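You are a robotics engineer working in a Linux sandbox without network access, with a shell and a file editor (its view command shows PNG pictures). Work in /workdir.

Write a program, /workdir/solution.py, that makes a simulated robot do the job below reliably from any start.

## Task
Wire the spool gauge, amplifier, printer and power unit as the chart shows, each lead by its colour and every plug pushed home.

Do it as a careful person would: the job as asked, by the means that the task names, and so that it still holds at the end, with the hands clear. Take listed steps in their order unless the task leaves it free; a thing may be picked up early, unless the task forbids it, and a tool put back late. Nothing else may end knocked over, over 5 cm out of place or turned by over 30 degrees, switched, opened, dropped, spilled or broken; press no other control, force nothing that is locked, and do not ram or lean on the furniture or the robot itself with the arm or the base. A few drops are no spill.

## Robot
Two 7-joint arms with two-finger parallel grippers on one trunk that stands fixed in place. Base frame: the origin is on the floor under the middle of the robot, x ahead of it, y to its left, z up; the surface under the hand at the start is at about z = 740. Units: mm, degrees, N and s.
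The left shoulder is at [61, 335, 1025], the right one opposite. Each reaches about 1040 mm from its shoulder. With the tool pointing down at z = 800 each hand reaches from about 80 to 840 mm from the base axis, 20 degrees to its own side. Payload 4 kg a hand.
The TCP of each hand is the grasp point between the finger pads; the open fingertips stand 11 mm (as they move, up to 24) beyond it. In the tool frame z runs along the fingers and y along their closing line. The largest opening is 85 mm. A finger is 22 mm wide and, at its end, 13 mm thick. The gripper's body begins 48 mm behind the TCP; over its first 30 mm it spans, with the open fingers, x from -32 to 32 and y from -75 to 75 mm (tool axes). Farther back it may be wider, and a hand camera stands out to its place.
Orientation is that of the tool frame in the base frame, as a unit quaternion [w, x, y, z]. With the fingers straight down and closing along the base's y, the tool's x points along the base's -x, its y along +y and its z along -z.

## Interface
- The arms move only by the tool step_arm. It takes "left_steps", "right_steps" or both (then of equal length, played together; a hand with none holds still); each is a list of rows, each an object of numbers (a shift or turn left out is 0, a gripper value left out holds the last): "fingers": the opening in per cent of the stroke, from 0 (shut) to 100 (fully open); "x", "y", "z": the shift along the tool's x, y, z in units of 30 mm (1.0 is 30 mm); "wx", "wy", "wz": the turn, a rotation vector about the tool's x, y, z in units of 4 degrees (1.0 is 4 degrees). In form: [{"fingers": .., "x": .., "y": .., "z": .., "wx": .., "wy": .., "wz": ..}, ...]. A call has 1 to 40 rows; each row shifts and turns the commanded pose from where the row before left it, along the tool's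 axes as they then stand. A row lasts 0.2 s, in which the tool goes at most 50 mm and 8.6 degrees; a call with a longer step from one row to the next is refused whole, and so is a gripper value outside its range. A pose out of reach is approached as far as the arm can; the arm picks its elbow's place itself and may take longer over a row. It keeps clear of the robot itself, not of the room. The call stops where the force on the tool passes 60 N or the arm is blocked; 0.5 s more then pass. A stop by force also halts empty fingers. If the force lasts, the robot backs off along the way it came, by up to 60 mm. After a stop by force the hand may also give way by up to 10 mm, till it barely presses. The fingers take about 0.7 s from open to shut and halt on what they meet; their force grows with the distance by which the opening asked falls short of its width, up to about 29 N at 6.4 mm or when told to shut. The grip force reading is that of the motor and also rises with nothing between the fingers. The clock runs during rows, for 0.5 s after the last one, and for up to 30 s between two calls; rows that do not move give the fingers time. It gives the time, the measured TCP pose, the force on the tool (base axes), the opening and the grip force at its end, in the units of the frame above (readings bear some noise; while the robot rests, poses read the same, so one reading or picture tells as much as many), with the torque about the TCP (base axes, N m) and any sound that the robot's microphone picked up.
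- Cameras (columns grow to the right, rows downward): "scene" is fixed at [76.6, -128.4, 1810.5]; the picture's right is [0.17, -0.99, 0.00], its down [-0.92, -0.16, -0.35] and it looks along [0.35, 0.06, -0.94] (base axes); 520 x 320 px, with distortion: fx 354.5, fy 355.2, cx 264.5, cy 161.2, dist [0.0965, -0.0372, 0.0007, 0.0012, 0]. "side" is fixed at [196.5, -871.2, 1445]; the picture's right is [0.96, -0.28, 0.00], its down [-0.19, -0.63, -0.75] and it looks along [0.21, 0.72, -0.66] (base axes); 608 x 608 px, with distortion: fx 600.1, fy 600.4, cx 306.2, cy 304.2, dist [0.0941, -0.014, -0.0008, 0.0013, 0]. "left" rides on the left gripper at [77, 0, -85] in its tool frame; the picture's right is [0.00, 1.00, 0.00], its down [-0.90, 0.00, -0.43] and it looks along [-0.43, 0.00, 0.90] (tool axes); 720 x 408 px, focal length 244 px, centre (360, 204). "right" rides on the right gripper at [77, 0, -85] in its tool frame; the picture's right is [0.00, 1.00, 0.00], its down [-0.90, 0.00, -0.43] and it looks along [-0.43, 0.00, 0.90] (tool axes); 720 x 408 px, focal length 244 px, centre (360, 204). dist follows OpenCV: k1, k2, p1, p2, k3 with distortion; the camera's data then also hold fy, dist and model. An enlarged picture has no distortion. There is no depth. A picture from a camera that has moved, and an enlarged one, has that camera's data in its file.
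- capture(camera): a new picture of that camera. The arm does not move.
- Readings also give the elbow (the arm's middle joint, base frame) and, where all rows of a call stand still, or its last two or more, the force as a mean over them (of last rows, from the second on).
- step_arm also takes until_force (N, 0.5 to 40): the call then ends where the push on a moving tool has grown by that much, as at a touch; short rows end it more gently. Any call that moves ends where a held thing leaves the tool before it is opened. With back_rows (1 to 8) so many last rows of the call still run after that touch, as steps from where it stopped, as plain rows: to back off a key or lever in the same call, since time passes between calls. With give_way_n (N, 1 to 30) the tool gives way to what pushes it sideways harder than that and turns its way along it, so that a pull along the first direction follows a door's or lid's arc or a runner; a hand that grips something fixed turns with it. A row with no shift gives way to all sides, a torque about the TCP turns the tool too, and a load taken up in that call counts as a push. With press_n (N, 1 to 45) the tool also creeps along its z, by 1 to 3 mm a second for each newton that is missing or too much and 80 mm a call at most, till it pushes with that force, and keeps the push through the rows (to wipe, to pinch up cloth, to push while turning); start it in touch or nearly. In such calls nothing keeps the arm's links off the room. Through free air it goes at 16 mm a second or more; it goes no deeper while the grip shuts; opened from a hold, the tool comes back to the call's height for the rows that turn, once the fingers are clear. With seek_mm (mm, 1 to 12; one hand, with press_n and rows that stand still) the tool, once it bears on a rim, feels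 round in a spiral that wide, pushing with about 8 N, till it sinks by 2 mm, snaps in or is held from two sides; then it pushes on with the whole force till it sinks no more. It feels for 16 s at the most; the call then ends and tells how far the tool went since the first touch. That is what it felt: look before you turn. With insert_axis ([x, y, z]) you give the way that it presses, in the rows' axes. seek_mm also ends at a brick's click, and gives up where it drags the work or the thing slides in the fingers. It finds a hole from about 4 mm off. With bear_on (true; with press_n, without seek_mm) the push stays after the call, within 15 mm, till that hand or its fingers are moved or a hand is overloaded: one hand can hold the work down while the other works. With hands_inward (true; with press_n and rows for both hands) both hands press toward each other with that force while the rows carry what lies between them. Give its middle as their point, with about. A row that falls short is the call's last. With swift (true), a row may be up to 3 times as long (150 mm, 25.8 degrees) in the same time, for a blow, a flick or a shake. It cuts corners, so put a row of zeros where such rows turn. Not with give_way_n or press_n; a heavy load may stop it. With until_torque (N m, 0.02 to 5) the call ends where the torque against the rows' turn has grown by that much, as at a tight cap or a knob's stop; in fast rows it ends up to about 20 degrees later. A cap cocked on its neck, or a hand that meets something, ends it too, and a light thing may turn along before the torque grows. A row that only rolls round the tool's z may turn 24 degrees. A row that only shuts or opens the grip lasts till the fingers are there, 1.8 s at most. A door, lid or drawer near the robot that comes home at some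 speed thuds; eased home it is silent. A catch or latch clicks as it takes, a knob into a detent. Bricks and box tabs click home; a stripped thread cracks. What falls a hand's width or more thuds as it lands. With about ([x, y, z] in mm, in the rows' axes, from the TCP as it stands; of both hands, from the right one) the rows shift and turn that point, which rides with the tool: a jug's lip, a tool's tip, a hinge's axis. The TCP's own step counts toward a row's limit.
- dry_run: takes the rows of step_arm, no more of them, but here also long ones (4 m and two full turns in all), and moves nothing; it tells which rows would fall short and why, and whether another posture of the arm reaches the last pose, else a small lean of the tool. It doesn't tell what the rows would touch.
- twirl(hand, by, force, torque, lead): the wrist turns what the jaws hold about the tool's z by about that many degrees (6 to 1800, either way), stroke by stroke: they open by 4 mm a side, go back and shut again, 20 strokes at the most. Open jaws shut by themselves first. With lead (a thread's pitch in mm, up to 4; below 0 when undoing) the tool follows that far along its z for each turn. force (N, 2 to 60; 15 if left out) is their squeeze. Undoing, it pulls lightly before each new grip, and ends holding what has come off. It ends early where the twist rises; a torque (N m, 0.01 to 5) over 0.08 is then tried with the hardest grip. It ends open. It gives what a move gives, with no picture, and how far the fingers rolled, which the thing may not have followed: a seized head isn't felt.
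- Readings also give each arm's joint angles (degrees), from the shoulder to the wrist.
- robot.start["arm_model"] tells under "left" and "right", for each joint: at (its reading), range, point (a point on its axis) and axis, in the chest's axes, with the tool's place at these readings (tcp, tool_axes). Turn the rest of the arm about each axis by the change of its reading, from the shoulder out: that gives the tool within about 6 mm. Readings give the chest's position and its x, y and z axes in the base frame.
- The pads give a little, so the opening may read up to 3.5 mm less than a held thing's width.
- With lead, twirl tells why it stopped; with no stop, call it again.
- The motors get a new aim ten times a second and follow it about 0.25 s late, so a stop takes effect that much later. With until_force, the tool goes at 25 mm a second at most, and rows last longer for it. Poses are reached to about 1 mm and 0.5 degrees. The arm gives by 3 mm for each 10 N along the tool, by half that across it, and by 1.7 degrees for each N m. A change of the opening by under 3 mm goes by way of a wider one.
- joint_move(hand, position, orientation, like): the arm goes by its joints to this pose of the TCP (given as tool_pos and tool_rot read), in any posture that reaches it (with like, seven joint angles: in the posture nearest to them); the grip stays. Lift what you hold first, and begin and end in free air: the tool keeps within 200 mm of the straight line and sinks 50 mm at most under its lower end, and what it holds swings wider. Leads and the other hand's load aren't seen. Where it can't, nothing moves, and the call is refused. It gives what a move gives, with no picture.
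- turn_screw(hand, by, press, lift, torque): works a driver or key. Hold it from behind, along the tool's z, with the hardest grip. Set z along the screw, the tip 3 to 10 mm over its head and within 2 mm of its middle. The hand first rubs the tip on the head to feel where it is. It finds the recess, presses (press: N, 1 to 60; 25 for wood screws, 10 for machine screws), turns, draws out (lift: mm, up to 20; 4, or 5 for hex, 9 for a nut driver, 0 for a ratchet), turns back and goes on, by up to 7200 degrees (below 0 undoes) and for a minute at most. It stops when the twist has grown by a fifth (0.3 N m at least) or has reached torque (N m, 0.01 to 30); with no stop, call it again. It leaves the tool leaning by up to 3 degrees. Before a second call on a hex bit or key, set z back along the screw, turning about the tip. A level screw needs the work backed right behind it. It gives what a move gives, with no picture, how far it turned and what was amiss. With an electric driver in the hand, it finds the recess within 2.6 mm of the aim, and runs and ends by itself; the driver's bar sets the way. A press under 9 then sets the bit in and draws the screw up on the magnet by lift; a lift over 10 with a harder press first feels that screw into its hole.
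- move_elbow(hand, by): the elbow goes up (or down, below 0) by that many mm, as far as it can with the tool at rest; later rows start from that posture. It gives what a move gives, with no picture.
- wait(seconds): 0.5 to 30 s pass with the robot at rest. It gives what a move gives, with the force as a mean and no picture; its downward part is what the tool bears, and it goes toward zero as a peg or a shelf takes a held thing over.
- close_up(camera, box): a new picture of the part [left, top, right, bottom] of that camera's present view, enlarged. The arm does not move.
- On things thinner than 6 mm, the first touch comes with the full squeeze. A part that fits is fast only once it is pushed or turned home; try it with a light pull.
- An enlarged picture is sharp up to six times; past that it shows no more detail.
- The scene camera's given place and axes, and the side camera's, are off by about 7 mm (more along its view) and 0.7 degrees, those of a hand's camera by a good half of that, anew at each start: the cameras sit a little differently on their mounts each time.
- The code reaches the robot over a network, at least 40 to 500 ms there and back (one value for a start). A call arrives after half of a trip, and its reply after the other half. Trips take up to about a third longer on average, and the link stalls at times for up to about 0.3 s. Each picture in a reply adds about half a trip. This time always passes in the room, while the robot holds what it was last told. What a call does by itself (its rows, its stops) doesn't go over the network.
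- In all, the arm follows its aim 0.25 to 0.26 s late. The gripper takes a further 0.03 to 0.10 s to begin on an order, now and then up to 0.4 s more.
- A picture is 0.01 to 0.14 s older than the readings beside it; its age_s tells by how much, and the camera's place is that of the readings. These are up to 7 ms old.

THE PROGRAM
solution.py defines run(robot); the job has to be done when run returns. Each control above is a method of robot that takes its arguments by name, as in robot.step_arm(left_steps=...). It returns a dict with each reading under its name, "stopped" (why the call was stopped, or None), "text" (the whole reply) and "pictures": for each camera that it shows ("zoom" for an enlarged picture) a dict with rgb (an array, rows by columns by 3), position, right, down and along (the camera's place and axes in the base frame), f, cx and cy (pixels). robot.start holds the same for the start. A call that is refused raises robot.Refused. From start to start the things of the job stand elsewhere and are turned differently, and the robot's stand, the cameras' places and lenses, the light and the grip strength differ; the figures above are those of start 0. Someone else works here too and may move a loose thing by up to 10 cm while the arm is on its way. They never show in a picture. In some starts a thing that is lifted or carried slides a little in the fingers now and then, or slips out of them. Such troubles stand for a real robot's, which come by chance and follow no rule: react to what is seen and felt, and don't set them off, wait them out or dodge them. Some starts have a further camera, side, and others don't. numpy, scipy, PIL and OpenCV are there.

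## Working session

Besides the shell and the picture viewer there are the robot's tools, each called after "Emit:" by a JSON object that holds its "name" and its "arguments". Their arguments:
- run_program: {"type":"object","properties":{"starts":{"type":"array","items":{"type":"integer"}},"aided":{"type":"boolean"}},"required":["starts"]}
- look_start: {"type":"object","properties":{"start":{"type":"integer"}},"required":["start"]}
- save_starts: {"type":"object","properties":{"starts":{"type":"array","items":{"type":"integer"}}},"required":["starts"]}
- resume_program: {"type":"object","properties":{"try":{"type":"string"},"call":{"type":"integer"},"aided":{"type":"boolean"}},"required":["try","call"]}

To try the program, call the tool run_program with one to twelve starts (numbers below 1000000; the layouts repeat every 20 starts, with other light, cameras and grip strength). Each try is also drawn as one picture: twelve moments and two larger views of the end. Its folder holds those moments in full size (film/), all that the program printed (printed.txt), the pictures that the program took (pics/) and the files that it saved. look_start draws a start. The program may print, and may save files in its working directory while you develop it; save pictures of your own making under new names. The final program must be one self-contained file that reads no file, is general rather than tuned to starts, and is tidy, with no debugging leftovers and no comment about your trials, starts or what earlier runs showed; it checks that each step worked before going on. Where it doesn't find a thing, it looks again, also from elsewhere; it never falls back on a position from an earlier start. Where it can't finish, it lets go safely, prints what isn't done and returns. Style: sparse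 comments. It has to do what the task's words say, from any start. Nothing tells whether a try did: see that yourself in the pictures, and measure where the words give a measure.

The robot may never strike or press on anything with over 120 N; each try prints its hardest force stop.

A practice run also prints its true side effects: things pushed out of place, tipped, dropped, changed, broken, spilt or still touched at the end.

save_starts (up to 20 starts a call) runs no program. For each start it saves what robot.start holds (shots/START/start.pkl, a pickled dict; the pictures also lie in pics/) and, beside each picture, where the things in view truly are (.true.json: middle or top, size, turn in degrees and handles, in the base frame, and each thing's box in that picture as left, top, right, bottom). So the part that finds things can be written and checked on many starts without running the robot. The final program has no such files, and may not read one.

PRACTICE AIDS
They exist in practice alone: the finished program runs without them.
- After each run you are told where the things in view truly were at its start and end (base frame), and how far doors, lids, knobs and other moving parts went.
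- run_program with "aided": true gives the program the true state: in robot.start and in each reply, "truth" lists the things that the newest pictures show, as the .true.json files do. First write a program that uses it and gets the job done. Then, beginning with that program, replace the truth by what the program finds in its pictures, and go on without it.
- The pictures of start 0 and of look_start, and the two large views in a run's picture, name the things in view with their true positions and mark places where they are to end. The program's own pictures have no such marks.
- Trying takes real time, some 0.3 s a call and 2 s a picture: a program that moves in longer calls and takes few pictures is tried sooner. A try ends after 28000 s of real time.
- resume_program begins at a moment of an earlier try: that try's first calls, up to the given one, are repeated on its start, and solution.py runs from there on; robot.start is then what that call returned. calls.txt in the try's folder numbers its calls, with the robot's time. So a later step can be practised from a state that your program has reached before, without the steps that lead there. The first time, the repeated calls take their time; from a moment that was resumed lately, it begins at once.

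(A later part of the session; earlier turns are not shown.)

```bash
        for i in range(7, len(path) - 2):
            heading = heading_of(path[i - 2] - path[i + 2])
            heading -= 180 * round((heading - self.station.heading) / 180)
            pose = self.raised(pose_of(path[i], heading), FINGER_REACH + 0.8)
            clutter = self.survey.grid.at(others, path[i] + pads @ frame(heading).T).mean()
            cost = 6 * i + 2500 * clutter + self.drawback(path[i])
            if cost < most_cost and self.has_room(pose, gap) and self.station.on_table(path[i], 10):
                spots.append((cost, pose))
        for _, pose in sorted(spots, key=lambda spot: spot[0])[:24:2]:
            pull = unit((pose[:3] - path[0]) * [1, 1, 0])
            end = moved(pose, (self.survey.free_spot(path[0] + pull * 55, colour, pull) - path[0])
                        * [1, 1, 0])
            while not (self.has_room(end, gap) and self.station.on_table(end[:3], 25)) \
                    and np.linalg.norm(end - pose) > 30:
                end = pose + 0.85 * (end - pose)
            plan = self.reach(pose[3], lambda _: [self.raised(pose), pose, end],
                              self.sides_for(pose[:3]))
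            if not plan:
                continue
            side = plan[0]
            self.tried.append(pose[:3])
            self.go_over(side, pose, gap)
            if self.lower(side, pose) < 2.5 and 1 < self.arms.grip(side, 0) < 9:
                path = [moved(pose, UP * 20 + pull * 15), moved(end, UP * 20), moved(end, UP * 4)]
                guard = {"until_force": 7} if self.seated else {}
                self.arms.move({side: path}, speed=20, **guard)
            self.let_go(side, gap)
            return True
        return False

    def rake(self, path):
        """Sets the shut fingers down between the lead and the units, and draws the lead away."""
        tilt, axis = 22.0, self.station.axes[:, 0]
        axes = tool_axes(self.station.heading, tilt)
        corner = axes @ [FINGER_HALF_WIDTH, 0, FINGER_REACH]
        nearest = -2 * FINGER_HALF_WIDTH * np.cos(np.radians(tilt)) - 2.5
        spots = []
        for i, (x, y, _) in enumerate(self.station.local(path)):
            wanted = x + 4 + np.interp(i, [3, 7], [9, CABLE])
            pose = pose_of(self.station.world([min(wanted + 2, nearest), y, 0]) - corner,
                           self.station.heading, tilt)
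            cost = 6 * i + 25 * max(0, wanted - nearest) + self.drawback(pose[:3])
            if cost < 600 and all(self.has_room(moved(pose, UP * z), 0) for z in (20, 40)):
                spots.append((cost, pose))
        for _, pose in sorted(spots, key=lambda spot: spot[0])[:6]:
            plan = self.reach(pose[3], lambda _: [self.raised(pose), pose], self.sides_for(pose[:3]))
            if not plan:
                continue
            side = plan[0]
            self.tried.append(pose[:3])
            self.go_over(side, pose, 0)
            if self.lower(side, moved(pose, -UP)) < 18:
                down = moved(self.arms.aim[side], -UP * 1.5)
                distance = np.clip(self.station.local(down[:3])[0] + 92, 30, None)
                self.arms.move({side: [down, moved(down, -axis * distance)]}, speed=8)
            self.let_go(side, 0)
            return True
        return False

    # ---- the end

    def withdraw(self):
        if not self.station:
            return
        for side in SIDES:
            if self.arms.pose(side)[2] < self.station.table_z + 135:
                self.arms.aim[side] = self.arms.pose(side)
                self.let_go(side, 28)
        self.arms.move({side: [self.watch_pose(side)] for side in SIDES}, rest=1)


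def run(robot):
    job = Wiring(robot)
    try:
        job.run()
    except (CannotFinish, robot.Refused) as trouble:
        print("Not finished:", trouble)
        for name, label in job.open_sockets():
            print(f"No plug is home in socket {label} of the {name}.")
    job.withdraw()
E
python3 - <<'E'
s=open('/workdir/dev/log.py').read()
s=s.replace("s{a.score:.2f}>'","s{a.score:.2f}{\" EDGE\"*(a.kind==\"on edge\")}>'")
s=s.replace("f'<hold {a.offset}","f'<{a.side[0]} hold {a.offset}")
s=s.replace("watch connect look_closely","watch connect draw_out lay_flat look_closely")
s=s.replace("def run(robot):\n    global LOG","MOST_ROUNDS=38\ndef run(robot):\n    global LOG")
s=s.replace("LOG.note('cpu'","LOG.note('end',LOG.n,LOG.time,'cpu'")
open('/workdir/dev/log.py','w').write(s)
E
dev/build.sh; grep -n 'plug_size' src/*.py
```

```text
1543 solution.py
```

```bash
cd /workdir && ls && wc -l src/*.py && cat src/a_head.py src/e_arms.py
```

```text
dev
old
pics
runs
shots
solution.py
src
start0
v
  102 src/a_head.py
  163 src/b_units.py
   60 src/c_chart.py
  294 src/d_plugs.py
  193 src/e_arms.py
  665 src/f_job.py
 1477 total
"""Wires the spool gauge, amplifier, printer and power unit as the chart shows.

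Units: mm, degrees, N. A heading is the turn about the vertical, from base +x.
"""
import cv2
import numpy as np
from scipy import ndimage
from scipy.optimize import least_squares, linear_sum_assignment
from scipy.spatial.transform import Rotation

UP = np.array([0.0, 0.0, 1.0])
SIDES = {"left": 1, "right": -1}
ROUGH_TABLE_Z = 740.0

SOCKET_HEIGHT = 40.3
SOCKET_PITCH = 48.0
UNIT_HEIGHT = 86.0
# Per unit: its sockets from left to right, and the half width of its face.
UNITS = {
    "amplifier": ({"1": "round", "2": "round", "3": "round", "4": "round",
                   "DATA": "flat", "12 V": "small"}, 152.0),
    "gauge": ({"A": "round", "B": "round", "C": "round", "D": "round"}, 99.0),
    "printer": ({"DATA": "flat"}, 50.0),
    "power unit": ({"12 V": "small"}, 41.0),
}
# Shade of the hole and of its bright rim, relative to the unit's face.
SOCKET_SHADES = {"amplifier": (-1.0, 0.0), "gauge": (-1.0, 0.7),
                 "printer": (-1.0, 0.1), "power unit": (-0.1, 1.0)}


# ---------------------------------------------------------------- geometry

def unit(v):
    v = np.asarray(v, float)
    return v / np.linalg.norm(v, axis=-1, keepdims=True)


def wrap(angle):
    return (angle + 180.0) % 360.0 - 180.0


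def ahead(heading):
    a = np.radians(heading)
    return np.stack([np.cos(a), np.sin(a), 0 * a], -1)


def frame(heading, pitch=0.0, roll=0.0):
    """Axes forward, left, up; a positive pitch lifts the forward axis."""
    return Rotation.from_euler("ZYX", [heading, -pitch, roll], degrees=True).as_matrix()


def tool_axes(heading, tilt=0.0, roll=0.0):
    """Fingers down, leaning forward by tilt, with the camera behind them."""
    return frame(heading, 0.0, roll) @ frame(0.0, tilt) @ np.diag([-1.0, 1.0, -1.0])


class View:
    """A picture with its camera; fix is a correction of the camera's mount."""

    def __init__(self, picture, fix=None):
        self.picture = picture
        self.rgb = picture["rgb"]
        self.f = picture["f"]
        self.centre = np.array([picture["cx"], picture["cy"]], float)
        axes = np.array([picture[k] for k in ("right", "down", "along")], float).T
        self.position = np.array(picture["position"], float)
        if fix is not None:
            self.position = self.position + axes @ fix[:3]
            axes = axes @ Rotation.from_rotvec(fix[3:], degrees=True).as_matrix()
        self.axes = axes

    def project(self, points):
        d = (np.asarray(points, float) - self.position) @ self.axes
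        return self.centre - 0.5 + self.f * d[..., :2] / np.maximum(d[..., 2:], 1e-3)

    def onto(self, points, z):
        """Where the lines of sight through these points reach that height."""
        rays = np.asarray(points, float) - self.position
        return self.position + rays * (z - self.position[2]) / rays[..., 2:]

    def scale(self, point):
        """Pixels to the millimetre at that point."""
        return self.f / ((point - self.position) @ self.axes[:, 2])

    def sample(self, image, points):
        uv = np.clip(self.project(points), -9, 9999).astype(np.float32)
        return cv2.remap(image, uv[..., 0], uv[..., 1], cv2.INTER_LINEAR,
                         borderMode=cv2.BORDER_REPLICATE)

    def shows(self, points, margin=1):
        uv = self.project(points)
        size = np.array(self.rgb.shape[1::-1])
        return np.all((uv >= margin) & (uv < size - 1 - margin), -1)

    def clear(self, points):
        """In the picture, and beside or above where the fingers can be."""
        d = (np.asarray(points, float) - self.position) @ self.axes
        u, v = np.abs(d[..., 0]), d[..., 1]
        depth = d[..., 2]
        free = (v < 0.1 * depth) | ((u > 0.72 * depth) & (v < 0.42 * depth))
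        return self.shows(points) & free


# -------------------------------------------------------------------- arms

# A pose of a hand is [x, y, z, heading, tilt, roll].
CAMERA_IN_TOOL = np.array([77.0, 0.0, -85.0])
FINGER_REACH = 23.7
FINGER_HALF_WIDTH = 11.0
STROKE = 85.0
# Elbow out and wrist turned over: joint 7 then has room to both sides.
HOME_JOINTS = [-60, 45, -95, 90, -135, -95, -30]


def pose_of(position, heading, tilt=0.0, roll=0.0):
    return np.array([*position, heading, tilt, roll], float)


def moved(pose, shift):
    return pose + np.concatenate([shift, np.zeros(3)])


def tip_drop(tilt):
    """How far the lowest corner of the fingers lies under the TCP."""
    return FINGER_REACH * np.cos(np.radians(tilt)) + FINGER_HALF_WIDTH * np.sin(np.radians(tilt))


def hand_points(pose, gap):
    """Corners of the fingers, their links, the gripper's body and the camera."""
    corners = [(FINGER_HALF_WIDTH, gap / 2 + 13, FINGER_REACH), (14, gap / 2 + 22, 0),
               (14, gap / 2 + 33, -27), (20, 20, -22), (12, 56, -50), (12, 64, -68), (38, 40, -75),
               (38, 45, -150), (38, 45, -240)]
    points = [(x * a, y * b, z) for x, y, z in corners for a in (-1, 1) for b in (-1, 0, 1)]
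    points += [CAMERA_IN_TOOL + [20, y, 10] for y in (-25, 25)]
    return pose[:3] + np.array(points) @ tool_axes(*pose[3:]).T


def rows_between(poses):
    rows = []
    for a, b in zip(poses, poses[1:]):
        axes = tool_axes(*a[3:])
        shift = (b[:3] - a[:3]) @ axes / 30
        turn = Rotation.from_matrix(axes.T @ tool_axes(*b[3:])).as_rotvec(degrees=True) / 4
        rows.append(dict(zip(("x", "y", "z", "wx", "wy", "wz"), map(float, [*shift, *turn]))))
    return rows


def eased(poses, speed):
    """Poses one row apart along the path, with a soft start and end."""
    poses = np.array(poses)
    steps = np.diff(poses, axis=0)
    lengths = np.maximum(np.linalg.norm(steps[:, :3], axis=1) / speed,
                         np.linalg.norm(steps[:, 3:], axis=1) / min(7.5, speed / 4)) + 1e-6
    knots = np.concatenate([[0], np.cumsum(lengths)])
    count = 1
    while True:
        pace = np.minimum(1, np.minimum(np.arange(1, count + 1) / 2, np.arange(count, 0, -1) / 3))
        if pace.sum() >= knots[-1]:
            break
        count += 1
    along = np.concatenate([[0], np.cumsum(pace)]) * knots[-1] / pace.sum()
    return np.array([np.interp(along, knots, column) for column in poses.T]).T


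class Arms:
    """Moves the hands by poses, and takes their cameras' pictures."""

    def __init__(self, robot):
        self.robot, self.reply = robot, robot.start
        self.aim = {side: np.zeros(6) for side in SIDES}
        self.aim = {side: self.pose(side) for side in SIDES}
        self.fixes = {side: None for side in SIDES}
        self.postures = {}
        self.popped = False  # a plug was heard to come out

    def call(self, control, **arguments):
        reply = getattr(self.robot, control)(**arguments)
        self.popped = self.popped or "pop" in str(reply.get("heard"))
        return reply

    def pose(self, side):
        w, x, y, z = self.reply[side + "_tool_rot"]
        axes = Rotation.from_quat([x, y, z, w]).as_matrix() @ np.diag([-1.0, 1.0, -1.0])
        heading, roll, lean = Rotation.from_matrix(axes).as_euler("ZXY", degrees=True)
        before = self.aim[side][3]
        return pose_of(self.reply[side + "_tool_pos"], before + wrap(heading - before), -lean, roll)

    def width(self, side):
        return self.reply[side + "_width"]

    def heard(self, sound):
        return sound in str(self.reply.get("heard"))

    def play(self, rows, **options):
        count = max(map(len, rows.values()))
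        for i in range(0, count, 40):
            steps = {side + "_steps": (own + [{}] * count)[i:min(i + 40, count)]
                     for side, own in rows.items()}
            self.reply = self.call("step_arm", **steps, **options)
            if self.reply["stopped"]:
                break
        return not self.reply["stopped"]

    def move(self, paths, speed=45.0, gap=None, rest=0, **options):
        """Follows {side: [poses]}; true if every hand got to its last pose."""
        rows = {side: rows_between(eased([self.aim[side], *path], speed)) + [{}] * rest
                for side, path in paths.items()}
        if gap is not None:
            for own in rows.values():
                own[0]["fingers"] = float(np.clip(100 * gap / STROKE, 0, 100))
        done = self.play(rows, **options)
        for side, path in paths.items():
            self.aim[side] = path[-1].copy()
            miss = np.abs(self.pose(side) - path[-1])
            short = miss[:3].max() > 8 or miss[3:].max() > 2.5
            if short or rest or self.reply["stopped"]:
                self.aim[side] = self.pose(side)
            done = done and not short
        return done

    def settle(self, *sides):
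        for _ in range(4):
            before = [self.pose(side) for side in sides]
            self.play({side: [{}] for side in sides})
            if max(np.abs(self.pose(s) - b)[:3].max() for s, b in zip(sides, before)) < 0.35:
                break
        for side in sides:
            self.aim[side] = self.pose(side)

    def grip(self, side, gap):
        self.play({side: [{"fingers": float(100 * gap / STROKE)}]})
        return self.width(side)

    def press(self, side, direction, force, seek):
        """Feels for a hole along this direction and pushes in."""
        axis = direction @ tool_axes(*self.aim[side][3:])
        self.play({side: [{}] * 3}, press_n=force, seek_mm=seek, insert_axis=axis.tolist())
        self.aim[side] = self.pose(side)

    def can_follow(self, paths):
        rows = {}
        for side, path in paths.items():
            poses = [self.aim[side]]
            for pose in path:
                pieces = int(np.abs(pose - poses[-1])[3] // 100) + 1
                poses.extend(np.linspace(poses[-1], pose, pieces + 1)[1:])
            rows[side] = rows_between(poses)
        count = max(map(len, rows.values()))
        try:
            reply = self.call("dry_run", **{side + "_steps": (own + [{}] * count)[:count]
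                                            for side, own in rows.items()})
        except self.robot.Refused:
            return False
        return "would fall short" not in reply["text"]

    def in_posture(self, side):
        return self.reply[side + "_joint angles"][5] * HOME_JOINTS[5] > 0

    def take_posture(self, side, pose):
        x, y, z, w = Rotation.from_matrix(tool_axes(*pose[3:])).as_quat()
        try:
            self.reply = self.call(
                "joint_move", hand=side, position=[float(v) for v in pose[:3]],
                orientation=[float(v) for v in (w, x, y, z)], like=HOME_JOINTS)
        except self.robot.Refused:
            return False
        self.aim[side] = pose.copy()
        self.aim[side] = self.pose(side)
        return not self.reply["stopped"]

    def keep_posture(self, side, pose):
        """The elbow creeps inward as an arm works; called at one pose, this sets it out again."""
        angles = np.array(self.reply[side + "_joint angles"])
        if np.abs(angles - self.postures.get(side, np.inf)).max() > 12 \
                and self.take_posture(side, pose):
            self.postures[side] = np.array(self.reply[side + "_joint angles"])

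    def look(self, side, points=None, box=None):
        """A view from this hand's camera, enlarged to these points or this box."""
        if points is not None:
            pose = self.pose(side)
            axes = tool_axes(*pose[3:])
            mount = dict(self.robot.start["pictures"][side],
                         position=pose[:3] + axes @ CAMERA_IN_TOOL, right=axes[:, 1],
                         down=axes @ unit([-0.9, 0, -0.43]), along=axes @ unit([-0.43, 0, 0.9]))
            uv = View(mount, self.fixes[side]).project(points).reshape(-1, 2)
            box = [*uv.min(0), *uv.max(0)]
        if box is None:
            return View(self.call("capture", camera=side)["pictures"][side], self.fixes[side])
        height, width = self.robot.start["pictures"][side]["rgb"].shape[:2]
        low = np.clip(box[:2], 0, [width - 40, height - 40])
        high = np.clip(box[2:], low + 40, [width, height])
        reply = self.call("close_up", camera=side, box=[int(v) for v in (*low, *high)])
        return View(reply["pictures"]["zoom"], self.fixes[side])
```

```bash
cd /workdir && sed -n 1,420p src/f_job.py
```

```text
# --------------------------------------------------------------------- job

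TILT = 8.0  # the lean keeps the fingers' links off a unit's face
GRIP_BACK = 4.0  # the pads hold a plug this far behind its middle
GRIP_HEIGHT = tip_drop(TILT) + 0.8
OVER_CABLE = 2 * CABLE
TRAVEL_HEIGHT = 125.0
CARRY_HEIGHT = 100.0
DRAG_HEIGHT = 65.0
GRIP_WIDTHS = {"round": 14.8, "small": 12.9, "flat": 18.1, "on edge": 12.0}
HELD_SCORES = {"round": 0.75, "small": 0.62, "flat": 0.42}
WATCH_PLACES = {"left": (-190, 330, 355), "right": (-190, -290, 355)}
# Along the row, the leads to the gauge belong left of this, the others right of it.
DIVIDE = socket_offsets("amplifier")["DATA"] + SOCKET_PITCH / 2
MOST_ROUNDS = 70


class CannotFinish(Exception):
    pass


def other(side):
    return "left" if side == "right" else "right"


def heading_of(vector):
    return np.degrees(np.arctan2(vector[..., 1], vector[..., 0]))


def open_gap(plug):
    return 2 * plug.half + 9


def among(plug, plugs):
    return any(p.colour == plug.colour and np.linalg.norm(p.middle - plug.middle) < 14
               for p in plugs)


def finger_lift(near, plug):
    """How high the fingers must stay for the cables beside the plug; None if it is covered."""
    def share(layer, xs, ys):
        return near.at(layer, plug.at([[(x, y, 0) for x in xs for y in ys]])).mean()

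    along = np.arange(-GRIP_BACK - 14, -GRIP_BACK + 14.1)
    body = np.arange(1 - plug.half, plug.half - 0.9)
    beside = np.arange(plug.half + 1.5, plug.half + 17)
    lift = 0.0
    for colour, layer in near.layers.items():
        own = colour == plug.colour
        for sign in (-1, 1):
            ys = sign * beside[4 if own or colour == "black" else 0:]
            if share(layer, along, ys) < 0.04:
                continue
            thick = cv2.erode(layer, np.ones((15, 15)))
            if share(thick, along, ys) > 0.02 or (not own and share(layer, along, body) > 0.05):
                return None
            lift = OVER_CABLE
    return lift


class Hold:
    """How a plug sits in a hand."""

    def __init__(self, side, plug, pose):
        self.side, self.colour, self.kind = side, plug.colour, plug.kind
        self.gap = open_gap(plug)
        self.offset = (plug.middle - pose[:3]) @ tool_axes(*pose[3:])
        self.offset[1] = 0
        self.level_tilt = pose[4] - plug.pitch

    def plug(self, pose):
        return Plug(self.colour, pose[:3] + tool_axes(*pose[3:]) @ self.offset, pose[3],
                    pose[4] - self.level_tilt, kind=self.kind)

    def pose(self, middle, heading, roll=0.0):
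        tilt = np.clip(self.level_tilt, 3, 22)
        return pose_of(middle - tool_axes(heading, tilt, roll) @ self.offset, heading, tilt, roll)


class Wiring:
    """Sorts the leads to their sides, then plugs in the inner ends, then the outer ends.

    In that order no plug is carried over a cable that lies on its own, so no leads hook.
    """

    def __init__(self, robot):
        self.arms = Arms(robot)
        self.station = self.survey = None
        self.wiring = {}
        self.table_tones = {}
        self.seated = {}  # socket: (hand that looked, where the plug was seen)
        self.setbacks = dict.fromkeys(COLOURS, 0)  # failed steps since a lead's last good one
        self.draws = dict.fromkeys(COLOURS, 0)
        self.snags = []  # plugs whose pick failed where they lay
        self.phantoms = []  # what looked like a plug from afar only
        self.tried = []  # places where a cable was towed or raked

    def run(self):
        self.turn_wrists_over()
        self.find_units()
        self.read_wiring()
        for _ in range(MOST_ROUNDS):
            if self.open_sockets() and not self.arms.popped:
                self.next_step()
            elif self.inspect_all() and not self.open_sockets():
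                return
        raise CannotFinish("too many tries")

    # ---- getting to know the room

    def turn_wrists_over(self):
        for x, y, z in [(390, 300, 1120), (430, 380, 1100), (360, 440, 1140), (470, 300, 1080)] * 2:
            poses = {side: pose_of([x, y * sign, z], 0) for side, sign in SIDES.items()}
            waiting = [side for side in SIDES if not self.arms.in_posture(side)]
            if waiting:
                self.arms.move({side: [poses[side]] for side in SIDES}, gap=STROKE, rest=1)
            for side in waiting:
                self.arms.take_posture(side, poses[side])

    def camera_pose(self, target, heading, back=170.0, up=170.0, tilt=29.0):
        """Puts the camera behind and above this place in the row of sockets."""
        heading += self.station.heading
        camera = self.station.world([0, target, SOCKET_HEIGHT + up]) - ahead(heading) * back
        return pose_of(camera - tool_axes(heading, tilt) @ CAMERA_IN_TOOL, heading, tilt)

    def shoot_row(self, targets, heading, **stand):
        self.arms.move({s: [self.camera_pose(targets[s], heading, **stand)] for s in SIDES}, rest=1)
        self.arms.settle(*SIDES)
        return [(s, self.arms.look(s, box=[120, 10, 600, 282]).picture) for s in SIDES]

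    def find_amplifier(self):
        for side, x, y in [("right", 430, -200), ("right", 350, -120), ("left", 430, 150),
                           ("right", 500, -300), ("left", 350, 300)]:
            away = pose_of([390, 420 * SIDES[other(side)], 1120], 0)
            self.arms.move({side: [pose_of([x, y, 1080], 0, 22)], other(side): [away]}, rest=1)
            station = find_amplifier(self.arms.look(side))
            if station:
                return station
        raise CannotFinish("the amplifier was not found")

    def find_units(self):
        station = self.station = self.find_amplifier()
        shots = []
        for left, right in [(220, -200), (330, -320), (140, -400), (420, -140)]:
            new = self.shoot_row({"left": left, "right": right}, 0, back=200, up=150, tilt=29)
            shots += new
            for name in [n for n in UNITS if n not in station.middles]:
                middle = find_unit([View(picture) for _, picture in new], station, name)
                if middle is not None:
                    station.middles[name] = middle
            if len(station.middles) == len(UNITS):
                break
        else:
            raise CannotFinish("not every unit was found")
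        row = station.local(list(station.middles.values()))[:, 1]
        for heading in (-35, 35):
            shots += self.shoot_row({"left": row.max() - 30, "right": row.min() + 90}, heading)
        shots += self.shoot_row({"left": 130, "right": row.min() + 30}, 0)
        self.survey = Survey(self.watch())
        self.station.outline = table_outline(self.survey.maps)
        self.station, self.arms.fixes = calibrate(shots, station, self.feel_table())

    def feel_table(self):
        """The table's height, from two touches on bare places that agree."""
        heights = []
        for place in [(-240, -480), (-130, -420), (-200, -300), (-130, -150), (-240, -50)]:
            spot = self.survey.free_spot(self.station.world([*place, 0]))
            pose = pose_of(spot + UP * tip_drop(TILT), self.station.heading, TILT)
            self.arms.move({"right": [moved(pose, UP * 70), moved(pose, UP * 20)]}, gap=24, rest=1)
            if not self.arms.move({"right": [moved(pose, -UP * 20)]}, speed=3, until_force=4):
                heights = sorted([*heights, self.arms.pose("right")[2] - tip_drop(TILT)])
            self.arms.move({"right": [moved(pose, UP * 70)]})
            if len(heights) > 1 and heights[1] - heights[0] < 1.3:
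                return np.mean(heights[:2])
        raise CannotFinish("the table was not felt")

    def read_wiring(self):
        chart = self.station.world([[x, y, z] for x, z in ((150, 60), (280, 300))
                                    for y in (-230, 230)])
        for side, place, tilt in [("right", (-110, 0, 340), 44), ("right", (-150, -50, 340), 40),
                                  ("left", (-110, 30, 340), 42), ("right", (-70, 0, 380), 38)]:
            pose = pose_of(self.station.world(place), self.station.heading, tilt)
            self.arms.move({side: [pose], other(side): [self.aside(other(side))]},
                           gap=STROKE, rest=1)
            self.wiring = read_chart(self.arms.look(side, chart)) or {}
            if self.wiring:
                return
        raise CannotFinish("the chart could not be read")

    def watch_pose(self, side):
        return pose_of(self.station.world(WATCH_PLACES[side]), self.station.heading)

    def aside(self, side):
        return pose_of([400, 520 * SIDES[side], self.station.table_z + 355], 0)

    def watch(self, shift=(0, 0, 0)):
        """A map of the table from each hand."""
        self.arms.move({s: [moved(self.watch_pose(s), shift)] for s in SIDES}, rest=2)
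        if not any(shift):
            for side in SIDES:
                self.arms.keep_posture(side, self.watch_pose(side))
        maps = [Map(self.arms.look(s, box=[130, 0, 590, 240]), self.station,
                    (-400, -700), (0, 700), 1.25) for s in SIDES]
        self.table_tones = {side: m.table for side, m in zip(SIDES, maps)}
        return maps

    def look_around(self):
        """Per lead, {socket: its loose plug}; looks from elsewhere too if a plug is missing."""
        maps = []
        for shift in [(0, 0, 0), (50, 90, -60), (-40, -110, 0)]:
            maps += self.watch(shift)
            self.survey = Survey(maps)
            ends = {colour: self.loose_plugs(colour) for colour in self.wiring}
            if sum(map(len, ends.values())) == len(self.open_sockets()):
                break
        return ends

    # ---- choosing what to do

    def open_sockets(self, colour=None):
        return [key for c, keys in self.wiring.items() for key in keys
                if key not in self.seated and colour in (None, c)]

    def loose_plugs(self, colour):
        sockets = self.open_sockets(colour)
        if not sockets:
            return {}
        plugs = [p for p in self.survey.plugs(colour) if not among(p, self.phantoms)]
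        plugs = plugs[:len(sockets)]
        far = [[np.sum((p.middle - self.station.socket(*key)) ** 2) for key in sockets]
               for p in plugs]
        pairs = zip(*linear_sum_assignment(np.reshape(far, (len(plugs), len(sockets)))))
        return {sockets[k]: plugs[i] for i, k in pairs}

    def steps_for(self, colour, ends):
        """(urgency, action, plug, socket) for what could be done next with this lead."""
        inner, outer = sorted(self.wiring[colour], key=lambda key: key[0] != "amplifier")
        row = self.station.local(self.station.socket(*outer))[1]
        steps = []
        if outer in ends and inner not in self.seated and self.draws[colour] < 2:
            if inner not in ends:
                steps.append((-1000, self.draw_out, ends[outer], outer))
            elif (self.station.local(ends[inner].middle)[1] - DIVIDE) * np.sign(row) < 10:
                on_top = self.survey.lies_on_top(ends[inner], ends[outer])
                steps.append((-1000 - 300 * on_top, self.draw_out, ends[outer], outer))
        if inner in ends:
            distance = -self.station.local(ends[inner].middle)[0]
            steps.append((distance - 500, self.connect, ends[inner], inner))
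        if outer in ends:
            steps.append((abs(row), self.connect, ends[outer], outer))
        if self.setbacks[colour] > 3:
            turn = self.setbacks[colour] // 2 % max(1, len(steps))
            steps = [(300 * self.setbacks[colour] - 2000, *step[1:]) for step in steps[turn:][:1]]
        return steps

    def next_step(self):
        steps = [step for colour, ends in self.look_around().items()
                 for step in self.steps_for(colour, ends)]
        if steps:
            _, action, plug, key = min(steps, key=lambda step: step[0])
            done = action(plug, key)
            self.setbacks[plug.colour] = 0 if done else self.setbacks[plug.colour] + 1
        else:
            colour = min((c for c in self.wiring if self.open_sockets(c)), key=self.setbacks.get)
            self.setbacks[colour] += 1
            self.fetch_lost_end(colour)

    # ---- moving about

    def has_room(self, pose, gap):
        return self.station.clearance(hand_points(pose, gap)).min() > 2

    def reach(self, heading, poses_for, sides):
        """The first (hand, heading) with which all these poses can be reached, or None."""
        heading = self.station.heading + wrap(heading - self.station.heading)
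        headings = [heading] + [heading - 360 * np.sign(heading)] * bool(abs(heading) > 110)
        for turned in headings:
            for side in sides:
                if self.arms.can_follow({side: poses_for(turned),
                                         other(side): [self.aside(other(side))]}):
                    return side, turned
        return None

    def sides_for(self, *points):
        return sorted(SIDES, key=lambda side: -SIDES[side] * np.mean(points, 0)[1])

    def go_over(self, side, pose, gap):
        """Brings this hand over the pose at travel height, and the other one out of the way."""
        paths = {side: [self.raised(pose)], other(side): [self.aside(other(side))]}
        if np.linalg.norm((self.arms.aim[other(side)] - pose)[:3]) < 280:
            self.arms.move({other(side): paths[other(side)]})
        return self.arms.move(paths, gap=gap, rest=2)

    def raised(self, pose, height=TRAVEL_HEIGHT):
        return moved(pose, UP * (self.station.table_z + height - pose[2]))

    def lower(self, side, pose):
        """Goes down gently to the pose; gives the height at which the hand came to rest over it."""
        start = self.arms.aim[side]
        if np.abs(start - moved(pose, UP * 25)).max() > 2:
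            over = moved(pose, UP * max(25, start[2] - pose[2] - 25))
            self.arms.move({side: [over, moved(pose, UP * 25)]}, speed=35, rest=1)
        if not self.arms.move({side: [pose]}, speed=4, until_force=4):
            self.arms.move({side: [moved(self.arms.aim[side], UP * 0.8)]}, speed=4)
        return self.arms.pose(side)[2] - pose[2]

    def let_go(self, side, gap):
        self.arms.grip(side, gap)
        pose = self.arms.aim[side]
        self.arms.move({side: [moved(pose, UP * 20), self.raised(pose, 140)]}, speed=35, rest=1)

    # ---- picking a plug up

    def grip_pose(self, plug, heading=None):
        heading = plug.heading if heading is None else heading
        back = GRIP_BACK + (GRIP_HEIGHT - plug.height) * np.tan(np.radians(TILT))
        return self.raised(pose_of(plug.middle - ahead(heading) * back, heading, TILT), GRIP_HEIGHT)

    def take(self, plug, goal):
        """A hold on the plug by a hand that reaches the goal; else it betters the plug's place."""
        def picking(heading):
            grip = self.grip_pose(plug, heading)
            return [self.raised(grip), grip, self.raised(grip)]

        for _ in range(3):
            if among(plug, self.snags) or not self.has_room(self.grip_pose(plug), open_gap(plug)):
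                break
            sides = self.sides_for(plug.middle, goal[:3])
            direct = self.reach(plug.heading, lambda h: picking(h) + [goal], sides)
            plan = direct or self.reach(plug.heading, picking, sides)
            if not plan:
                break
            side, heading = plan
            self.go_over(side, moved(self.grip_pose(plug, heading), ahead(heading) * 20),
                         open_gap(plug))
            seen, near = self.look_closely(side, plug)
            if seen is None:
                self.phantoms.append(plug)
                return None
            turn = wrap(seen.heading - heading)
            settled = np.linalg.norm(seen.middle - plug.middle) < 20 and abs(turn) < 25
            plug = seen
            plug.heading = heading + turn
            if not settled or not self.has_room(self.grip_pose(plug), open_gap(plug)):
                continue
            lift = finger_lift(near, plug)
            if lift is None:
                break
            hold = self.pick(side, plug, lift)
            if hold is None:
                self.snags.append(plug)
            elif hold.kind == "on edge":
                self.lay_flat(hold)
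            elif direct:
                return hold
            else:
                self.put_down(hold, self.survey.free_spot(plug.middle, plug.colour))
            return None
        self.shift_lead(plug)
        return None

    def look_closely(self, side, guess):
        """The plug as the hand above it sees it (or None), and a map of what lies around it."""
        view = self.arms.look(side, guess.at([[x, y, 0] for x in (-55, 55) for y in (-60, 60)]))
        centre = self.station.local(guess.middle)[:2]
        near = Map(view, self.station, centre - 90, centre + 90, 0.5)
        rough = [p for p in near.plugs(guess.colour)
                 if np.linalg.norm(p.middle - guess.middle) < 50][:1]
        kinds = [kind_of(guess.colour)] + ["on edge"] * (kind_of(guess.colour) == "flat")
        starts = [Plug(p.colour, view.onto(p.middle, self.station.table_z + PLUG_SIZES[kind][1]),
                       p.heading + turn, kind=kind)
                  for p in rough for turn in (0, 180) for kind in kinds]
        fits = [fit_plug(view, self.table_tones[side], p, [4, 2, 0.7, 4, 2]) for p in starts]
        return max(fits, key=lambda plug: plug.score, default=None), near

    def holds(self, hold):
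        return abs(self.arms.width(hold.side) - GRIP_WIDTHS[hold.kind]) < 1.1

    def pick(self, side, plug, lift):
        pose = self.grip_pose(plug)
        kinds = ["flat", "on edge"] if kind_of(plug.colour) == "flat" else [plug.kind]
        for height in sorted({lift, OVER_CABLE}):
            if height + self.lower(side, moved(pose, UP * height)) > OVER_CABLE + 1.6:
                break
            self.arms.grip(side, 0)
            for kind in kinds:
                lying = self.raised(pose_of(plug.middle, 0), PLUG_SIZES[kind][1])[:3]
                hold = Hold(side, Plug(plug.colour, lying, plug.heading, kind=kind),
                            self.arms.pose(side))
                if self.holds(hold):
                    return hold
            self.arms.grip(side, open_gap(plug))
        self.let_go(side, open_gap(plug))
        return None

    def carry(self, hold, target, height=CARRY_HEIGHT):
        """Lifts the plug and takes it round in front of the units; true if it is still held."""
        top = self.raised(self.arms.aim[hold.side], height)
        back = max(0, self.station.local(top[:3])[0] + 80)
        path = [top, moved(top, -self.station.axes[:, 0] * back), target]
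        self.arms.move({hold.side: path}, speed=30, rest=2)
        return self.holds(hold)

    def put_down(self, hold, spot, turn=0.0, height=CARRY_HEIGHT):
        """Lays the plug on the spot, turned by that much from the sockets' direction."""
        plug = hold.plug(self.arms.aim[hold.side])
        pose = hold.pose(spot + UP * (plug.height + 1.5), self.station.heading + turn)
        held = self.carry(hold, self.raised(pose, height), height)
        if held:
            self.lower(hold.side, pose)
        self.let_go(hold.side, hold.gap)
        return held

    def lay_flat(self, hold):
        """Rolls a flat plug that stands on edge over, each time the other way."""
        side = hold.side
        plug = hold.plug(self.arms.aim[side])
        spot = self.survey.free_spot(plug.middle, plug.colour)
```

```bash
cd /workdir && sed -n 421,900p src/f_job.py; cat dev/log.py
```

```text
        sign = 1 if self.setbacks[hold.colour] % 2 else -1
        for roll in (55 * sign, -55 * sign, 0):
            pose = hold.pose(spot + UP * 27, plug.heading, roll)
            path = [self.raised(self.arms.aim[side], DRAG_HEIGHT), moved(pose, UP * 25), pose]
            if not roll or self.has_room(pose, hold.gap) and self.arms.can_follow({side: path}):
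                break
        self.arms.move({side: path}, speed=25, rest=1)
        self.arms.grip(side, hold.gap)
        away = moved(pose, -40 * tool_axes(*pose[3:])[:, 2])
        upright = self.raised(pose_of(away[:3], plug.heading, TILT))
        self.arms.move({side: [away, upright]}, speed=30, rest=1)

    def draw_out(self, plug, key):
        """Draws a lead by its outer plug until its inner plug lies on its own side."""
        sign = np.sign(self.station.local(self.station.socket(*key))[1])
        lane = self.station.local(plug.middle)[0]
        end = self.station.world([lane, DIVIDE + sign * (40 + LEAD_LENGTHS[plug.kind]), 0])
        spot = self.survey.free_spot(end, plug.colour, self.station.axes[:, 1] * sign)
        goal = pose_of(spot + UP * GRIP_HEIGHT, self.station.heading + 70 * sign, TILT)
        hold = self.take(plug, goal)
        done = bool(hold) and self.put_down(hold, spot, 70 * sign, DRAG_HEIGHT)
        self.draws[plug.colour] += done
        return done

    # ---- plugging in

    def connect(self, plug, key):
        socket = self.station.socket(*key)
        goal = pose_of(socket + UP * 18 - self.station.axes[:, 0] * 15, self.station.heading, TILT)
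        hold = self.take(plug, goal)
        return bool(hold) and self.deliver(hold, key)

    def check_hold(self, hold):
        """The hold as the hand's camera shows it, or None if it is no good for plugging in."""
        pose = self.arms.pose(hold.side)
        expected = hold.plug(pose)
        view = self.arms.look(hold.side, expected.at([[-45, -15, 0], [50, 15, 0]]))
        seen = fit_plug(view, self.table_tones[hold.side], expected, [3, 1, 1.5, 1, 4])
        if seen.score < HELD_SCORES[hold.kind] - 0.05 * self.setbacks[hold.colour]:
            return None
        ends = [[-BODY, 0, 0], [BODY, 0, 0]]
        shifts = view.project(seen.at(ends)) - view.project(expected.at(ends))
        if np.abs(shifts[:, 1]).max() < 1.3 * view.scale(seen.middle):
            return hold
        hold = Hold(hold.side, seen, pose)
        return hold if abs(hold.level_tilt - TILT) < 13 and hold.offset[0] < 0 else None

    def deliver(self, hold, key):
        side, socket, axis = hold.side, self.station.socket(*key), self.station.axes[:, 0]

        def before(distance, height=0.0):
            middle = socket - axis * (BODY + PLUG_SIZES[hold.kind][2] + distance) + UP * height
            return hold.pose(middle, self.station.heading)

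        held = self.carry(hold, before(65, 35))
        for seek in (4, 7):
            checked = held and self.check_hold(hold)
            if not checked:
                break
            hold = checked
            self.arms.move({side: [before(14, 8), before(7)]}, speed=20, rest=1)
            self.arms.move({side: [before(3)]}, speed=6, rest=1)
            if self.holds(hold) and self.push_home(hold, seek):
                self.let_go(side, hold.gap)
                return self.confirm(side, hold.colour, key)
            self.arms.move({side: [moved(self.arms.aim[side], -axis * 22), before(65, 35)]},
                           speed=15, rest=2)
            held = self.holds(hold)
        if held:
            self.put_down(hold, self.survey.free_spot(socket - axis * 140, hold.colour))
        else:
            self.let_go(side, hold.gap)
        return False

    def push_home(self, hold, seek):
        """True once the plug is heard to snap in."""
        self.arms.press(hold.side, self.station.axes[:, 0], 22, seek)
        if self.arms.reply["stopped"] and self.holds(hold) and not self.arms.heard("snap"):
            self.arms.press(hold.side, self.station.axes[:, 0], 28, 1)
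        return self.arms.heard("snap")

    def look_at_socket(self, side, colour, key):
        """The plug of this colour that stands in the socket, or None."""
        socket = self.station.socket(*key)
        home = Plug(colour, socket - self.station.axes[:, 0] * BODY, self.station.heading)
        for shift in [(-30, 0, 0), (0, 35, 0)]:
            pose = pose_of(socket + self.station.axes @ shift, self.station.heading, TILT)
            self.arms.move({side: [self.raised(pose, 140)]}, rest=2)
            view = self.arms.look(side, home.at([[-45, -40, 0], [25, 40, 0]]))
            plug = fit_plug(view, self.table_tones[side], home, [4, 1.2, 0.3, 1, 1], with_pin=False)
            if plug.score > 0.55:
                return plug
        return None

    def confirm(self, side, colour, key):
        plug = self.look_at_socket(side, colour, key)
        if plug:
            self.seated[key] = side, plug.middle
            self.station.taken.add(key)
        return plug is not None

    def inspect_all(self):
        """Looks at every seated plug again, and pushes home any that has worked loose."""
        colours = {key: colour for colour, keys in self.wiring.items() for key in keys}
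        axis, sound = self.station.axes[:, 0], True
        self.arms.popped = False
        for side in SIDES:
            own = [key for key, (hand, _) in self.seated.items() if hand == side]
            self.arms.move({other(side): [self.aside(other(side))]})
            for key in sorted(own, key=lambda k: -SIDES[side] * self.station.socket(*k)[1]):
                plug = self.look_at_socket(side, colours[key], key)
                if plug and (self.seated[key][1] - plug.middle) @ axis < 1.5:
                    continue
                sound = False
                del self.seated[key]
                self.station.taken.discard(key)
                if plug:
                    self.reseat(side, plug, key)
        return sound

    def reseat(self, side, plug, key):
        pose = moved(self.grip_pose(plug), UP * (SOCKET_HEIGHT - plug.height - 2))
        self.arms.grip(side, open_gap(plug))
        self.lower(side, pose)
        self.arms.grip(side, 0)
        hold = Hold(side, plug, self.arms.pose(side))
        self.arms.move({side: [moved(self.arms.aim[side], -self.station.axes[:, 0] * 22)]}, speed=8)
        self.arms.popped = False
        self.deliver(hold, key)

    # ---- moving a lead whose plug cannot be gripped

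    def shift_lead(self, plug):
        self.snags = [p for p in self.snags if p.colour != plug.colour]
        boot = plug.at([-BODY - 9, 0, 0])
        path = self.survey.trace(plug.colour, boot, plug.heading + 180, 420)
        path = np.concatenate([plug.at([[-x, 0, 0] for x in (0, 6, 12, 18)]), path])
        cramped = self.station.local(plug.middle)[0] > -70
        done = cramped and (self.tow(plug.colour, path[:22], 400) or self.rake(path[:30]))
        if not (done or self.tow(plug.colour, path)):
            self.phantoms.append(plug)

    def fetch_lost_end(self, colour):
        """Follows the cable from its seated end, and pulls in what lies beyond the last sight."""
        self.phantoms = [p for p in self.phantoms if p.colour != colour]
        for key in set(self.wiring[colour]) & set(self.seated):
            boot = self.station.socket(*key) - self.station.axes[:, 0] * (2 * BODY + BOOT)
            view = min((m.view for m in self.survey.maps),
                       key=lambda view: np.linalg.norm(view.position - boot))
            start = view.onto(boot, self.station.table_z + 6)
            path = self.survey.trace(colour, start, self.station.heading + 180, 560)
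            self.tow(colour, path[:15:-1])

    def drawback(self, point):
        """A cost for setting the fingers down where they were before, or among hanging cables."""
        x, y, _ = self.station.local(point)
        rows = [self.station.local(self.station.socket(*key))[1] for key in self.seated]
        return 300 * sum(np.linalg.norm((point - p)[:2]) < 22 for p in self.tried[-6:]) \
            + 3 * max(0, x + 125) * any(abs(y - row) < 50 for row in rows)

    def tow(self, colour, path, most_cost=np.inf):
        """Grips the cable near the start of the path, and draws that end to a free place."""
        gap, others = 20, self.survey.others(colour)
        pads = np.array([[(x, y, 0) for x in range(-14, 15, 2) for y in range(-24, 25, 2)]], float)
        spots = []
        for i in range(7, len(path) - 2):
            heading = heading_of(path[i - 2] - path[i + 2])
            heading -= 180 * round((heading - self.station.heading) / 180)
            pose = self.raised(pose_of(path[i], heading), FINGER_REACH + 0.8)
            clutter = self.survey.grid.at(others, path[i] + pads @ frame(heading).T).mean()
            cost = 6 * i + 2500 * clutter + self.drawback(path[i])
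            if cost < most_cost and self.has_room(pose, gap) and self.station.on_table(path[i], 10):
                spots.append((cost, pose))
        for _, pose in sorted(spots, key=lambda spot: spot[0])[:24:2]:
            pull = unit((pose[:3] - path[0]) * [1, 1, 0])
            end = moved(pose, (self.survey.free_spot(path[0] + pull * 55, colour, pull) - path[0])
                        * [1, 1, 0])
            while not (self.has_room(end, gap) and self.station.on_table(end[:3], 25)) \
                    and np.linalg.norm(end - pose) > 30:
                end = pose + 0.85 * (end - pose)
            plan = self.reach(pose[3], lambda _: [self.raised(pose), pose, end],
                              self.sides_for(pose[:3]))
            if not plan:
                continue
            side = plan[0]
            self.tried.append(pose[:3])
            self.go_over(side, pose, gap)
            if self.lower(side, pose) < 2.5 and 1 < self.arms.grip(side, 0) < 9:
                path = [moved(pose, UP * 20 + pull * 15), moved(end, UP * 20), moved(end, UP * 4)]
                guard = {"until_force": 7} if self.seated else {}
                self.arms.move({side: path}, speed=20, **guard)
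            self.let_go(side, gap)
            return True
        return False

    def rake(self, path):
        """Sets the shut fingers down between the lead and the units, and draws the lead away."""
        tilt, axis = 22.0, self.station.axes[:, 0]
        axes = tool_axes(self.station.heading, tilt)
        corner = axes @ [FINGER_HALF_WIDTH, 0, FINGER_REACH]
        nearest = -2 * FINGER_HALF_WIDTH * np.cos(np.radians(tilt)) - 2.5
        spots = []
        for i, (x, y, _) in enumerate(self.station.local(path)):
            wanted = x + 4 + np.interp(i, [3, 7], [9, CABLE])
            pose = pose_of(self.station.world([min(wanted + 2, nearest), y, 0]) - corner,
                           self.station.heading, tilt)
            cost = 6 * i + 25 * max(0, wanted - nearest) + self.drawback(pose[:3])
            if cost < 600 and all(self.has_room(moved(pose, UP * z), 0) for z in (20, 40)):
                spots.append((cost, pose))
        for _, pose in sorted(spots, key=lambda spot: spot[0])[:6]:
            plan = self.reach(pose[3], lambda _: [self.raised(pose), pose], self.sides_for(pose[:3]))
            if not plan:
                continue
            side = plan[0]
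            self.tried.append(pose[:3])
            self.go_over(side, pose, 0)
            if self.lower(side, moved(pose, -UP)) < 18:
                down = moved(self.arms.aim[side], -UP * 1.5)
                distance = np.clip(self.station.local(down[:3])[0] + 92, 30, None)
                self.arms.move({side: [down, moved(down, -axis * distance)]}, speed=8)
            self.let_go(side, 0)
            return True
        return False

    # ---- the end

    def withdraw(self):
        if not self.station:
            return
        for side in SIDES:
            if self.arms.pose(side)[2] < self.station.table_z + 135:
                self.arms.aim[side] = self.arms.pose(side)
                self.let_go(side, 28)
        self.arms.move({side: [self.watch_pose(side)] for side in SIDES}, rest=1)


def run(robot):
    job = Wiring(robot)
    try:
        job.run()
    except (CannotFinish, robot.Refused) as trouble:
        print("Not finished:", trouble)
        for name, label in job.open_sockets():
            print(f"No plug is home in socket {label} of the {name}.")
    job.withdraw()

# ---- development wrapper
import pickle as _pk, time as _tm, traceback as _tb
np.set_printoptions(precision=1,suppress=True,linewidth=200)
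class _Log:
    def __init__(s,robot):
        s.r=robot;s.start=robot.start;s.Refused=robot.Refused;s.f=open('log.pkl','wb');s.t=open('trace.txt','w');s.n=0;s.truth=robot.start.get('truth');s.stack=[''];s.time=0
        s.dump('start',{},robot.start)
    def dump(s,name,kw,r):
        r2=dict(r);r2['pictures']={k:dict(p,rgb=cv2.imencode('.png',p['rgb'])[1]) for k,p in r.get('pictures',{}).items()}
        _pk.dump((s.n,name,s.stack[-1],kw,r2),s.f);s.f.flush()
    def note(s,*a):
        print(*a,file=s.t,flush=True)
    def __getattr__(s,name):
        def call(**kw):
            s.n+=1
            try: r=getattr(s.r,name)(**kw)
            except s.Refused as e:
                s.note('   #',s.n,name,'REFUSED',e);raise
            if r.get('truth'): s.truth=r['truth']
            s.dump(name,kw,r)
            if 't' in r:
                s.time=r['t']
                hs=[h for h in SIDES if h+'_steps' in kw or kw.get('hand')==h]
                s.note('   #',s.n,name,r['t'],*[f"{h[0]} {r[h+'_tool_pos']} F{r[h+'_contact_force']} w{r[h+'_width']} q{[int(a) for a in r[h+'_joint angles']]}" for h in hs],[l[:110] for l in r['text'].split('\n') if not l.startswith(('left_','right_','t:','chest','left joints','right joints'))] or '')
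            elif name=='dry_run': s.note('   #',s.n,name,r['text'][:200].replace('\n',' '))
            else: s.note('   #',s.n,name,kw.get('camera'),s.stack[-1])
            return r
        return call
def _fmt(a):
    if isinstance(a,Plug): return f'<{a.colour} {a.middle} h{a.heading:.0f} p{a.pitch:.1f} s{a.score:.2f}{" EDGE"*(a.kind=="on edge")}>'
    if isinstance(a,Hold): return f'<{a.side[0]} hold {a.offset} lt{a.level_tilt:.1f}>'
    if isinstance(a,Station): return f'<{np.array(list(a.middles.values())).tolist() and np.round(list(a.middles.values()),1).tolist()} h{a.heading:.2f} {a.outline}>'
    if isinstance(a,(tuple,list)): return '('+' '.join(map(_fmt,a))+')'
    if isinstance(a,dict): return '{'+' '.join(f'{k}:{_fmt(v)}' for k,v in a.items())+'}'
    if isinstance(a,np.ndarray): return str(a) if a.size<8 else f'array{a.shape}'
    if isinstance(a,float): return f'{a:.1f}'
    if isinstance(a,(str,int,bool,np.bool_,type(None))): return str(a)
    return ''
def _spy(owner,name,enter=True):
    f=owner[name] if isinstance(owner,dict) else getattr(owner,name)
    def g(*a,**k):
        d='.'*len(LOG.stack)
        if enter:
            LOG.note(d,f'[{LOG.n} {LOG.time:.0f}s]',name,*map(_fmt,a))
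            LOG.stack.append(name+' '+next((x.colour for x in a if hasattr(x,'colour')),next((x for x in a if isinstance(x,str) and x in COLOURS),'')))
        try: r=f(*a,**k)
        finally:
            if enter: LOG.stack.pop()
        if r is not None and not (isinstance(r,list) and not r) or name in('finger_lift','check_hold','look_at_socket','pick'): LOG.note(d,' ',name,'->',_fmt(r),*([_fmt(a[2])] if name=='fit_plug' else []))
        if name in('calibrate',): _pk.dump(([{k:v for k,v in vars(r[0]).items()},r[1]]),open('cal.pkl','wb'))
        return r
    if isinstance(owner,dict): owner[name]=g
    else: setattr(owner,name,g)
for _n in 'find_units shoot_row read_wiring watch connect draw_out lay_flat look_closely pick put_down check_hold deliver push_home look_at_socket inspect_all reseat shift_lead fetch_lost_end tow rake'.split():
    if hasattr(Wiring,_n): _spy(Wiring,_n)
for _n in 'feel_table lower carry loose_plugs'.split(): _spy(Wiring,_n,False)
for _n in 'calibrate finger_lift table_outline read_chart fit_plug'.split(): _spy(globals(),_n,False)
_run=run
MOST_ROUNDS=38
def run(robot):
    global LOG
    LOG=_Log(robot)
    try: _run(LOG)
    except Exception: LOG.note(_tb.format_exc());raise
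    LOG.note('end',LOG.n,LOG.time,'cpu',_tm.process_time())
```

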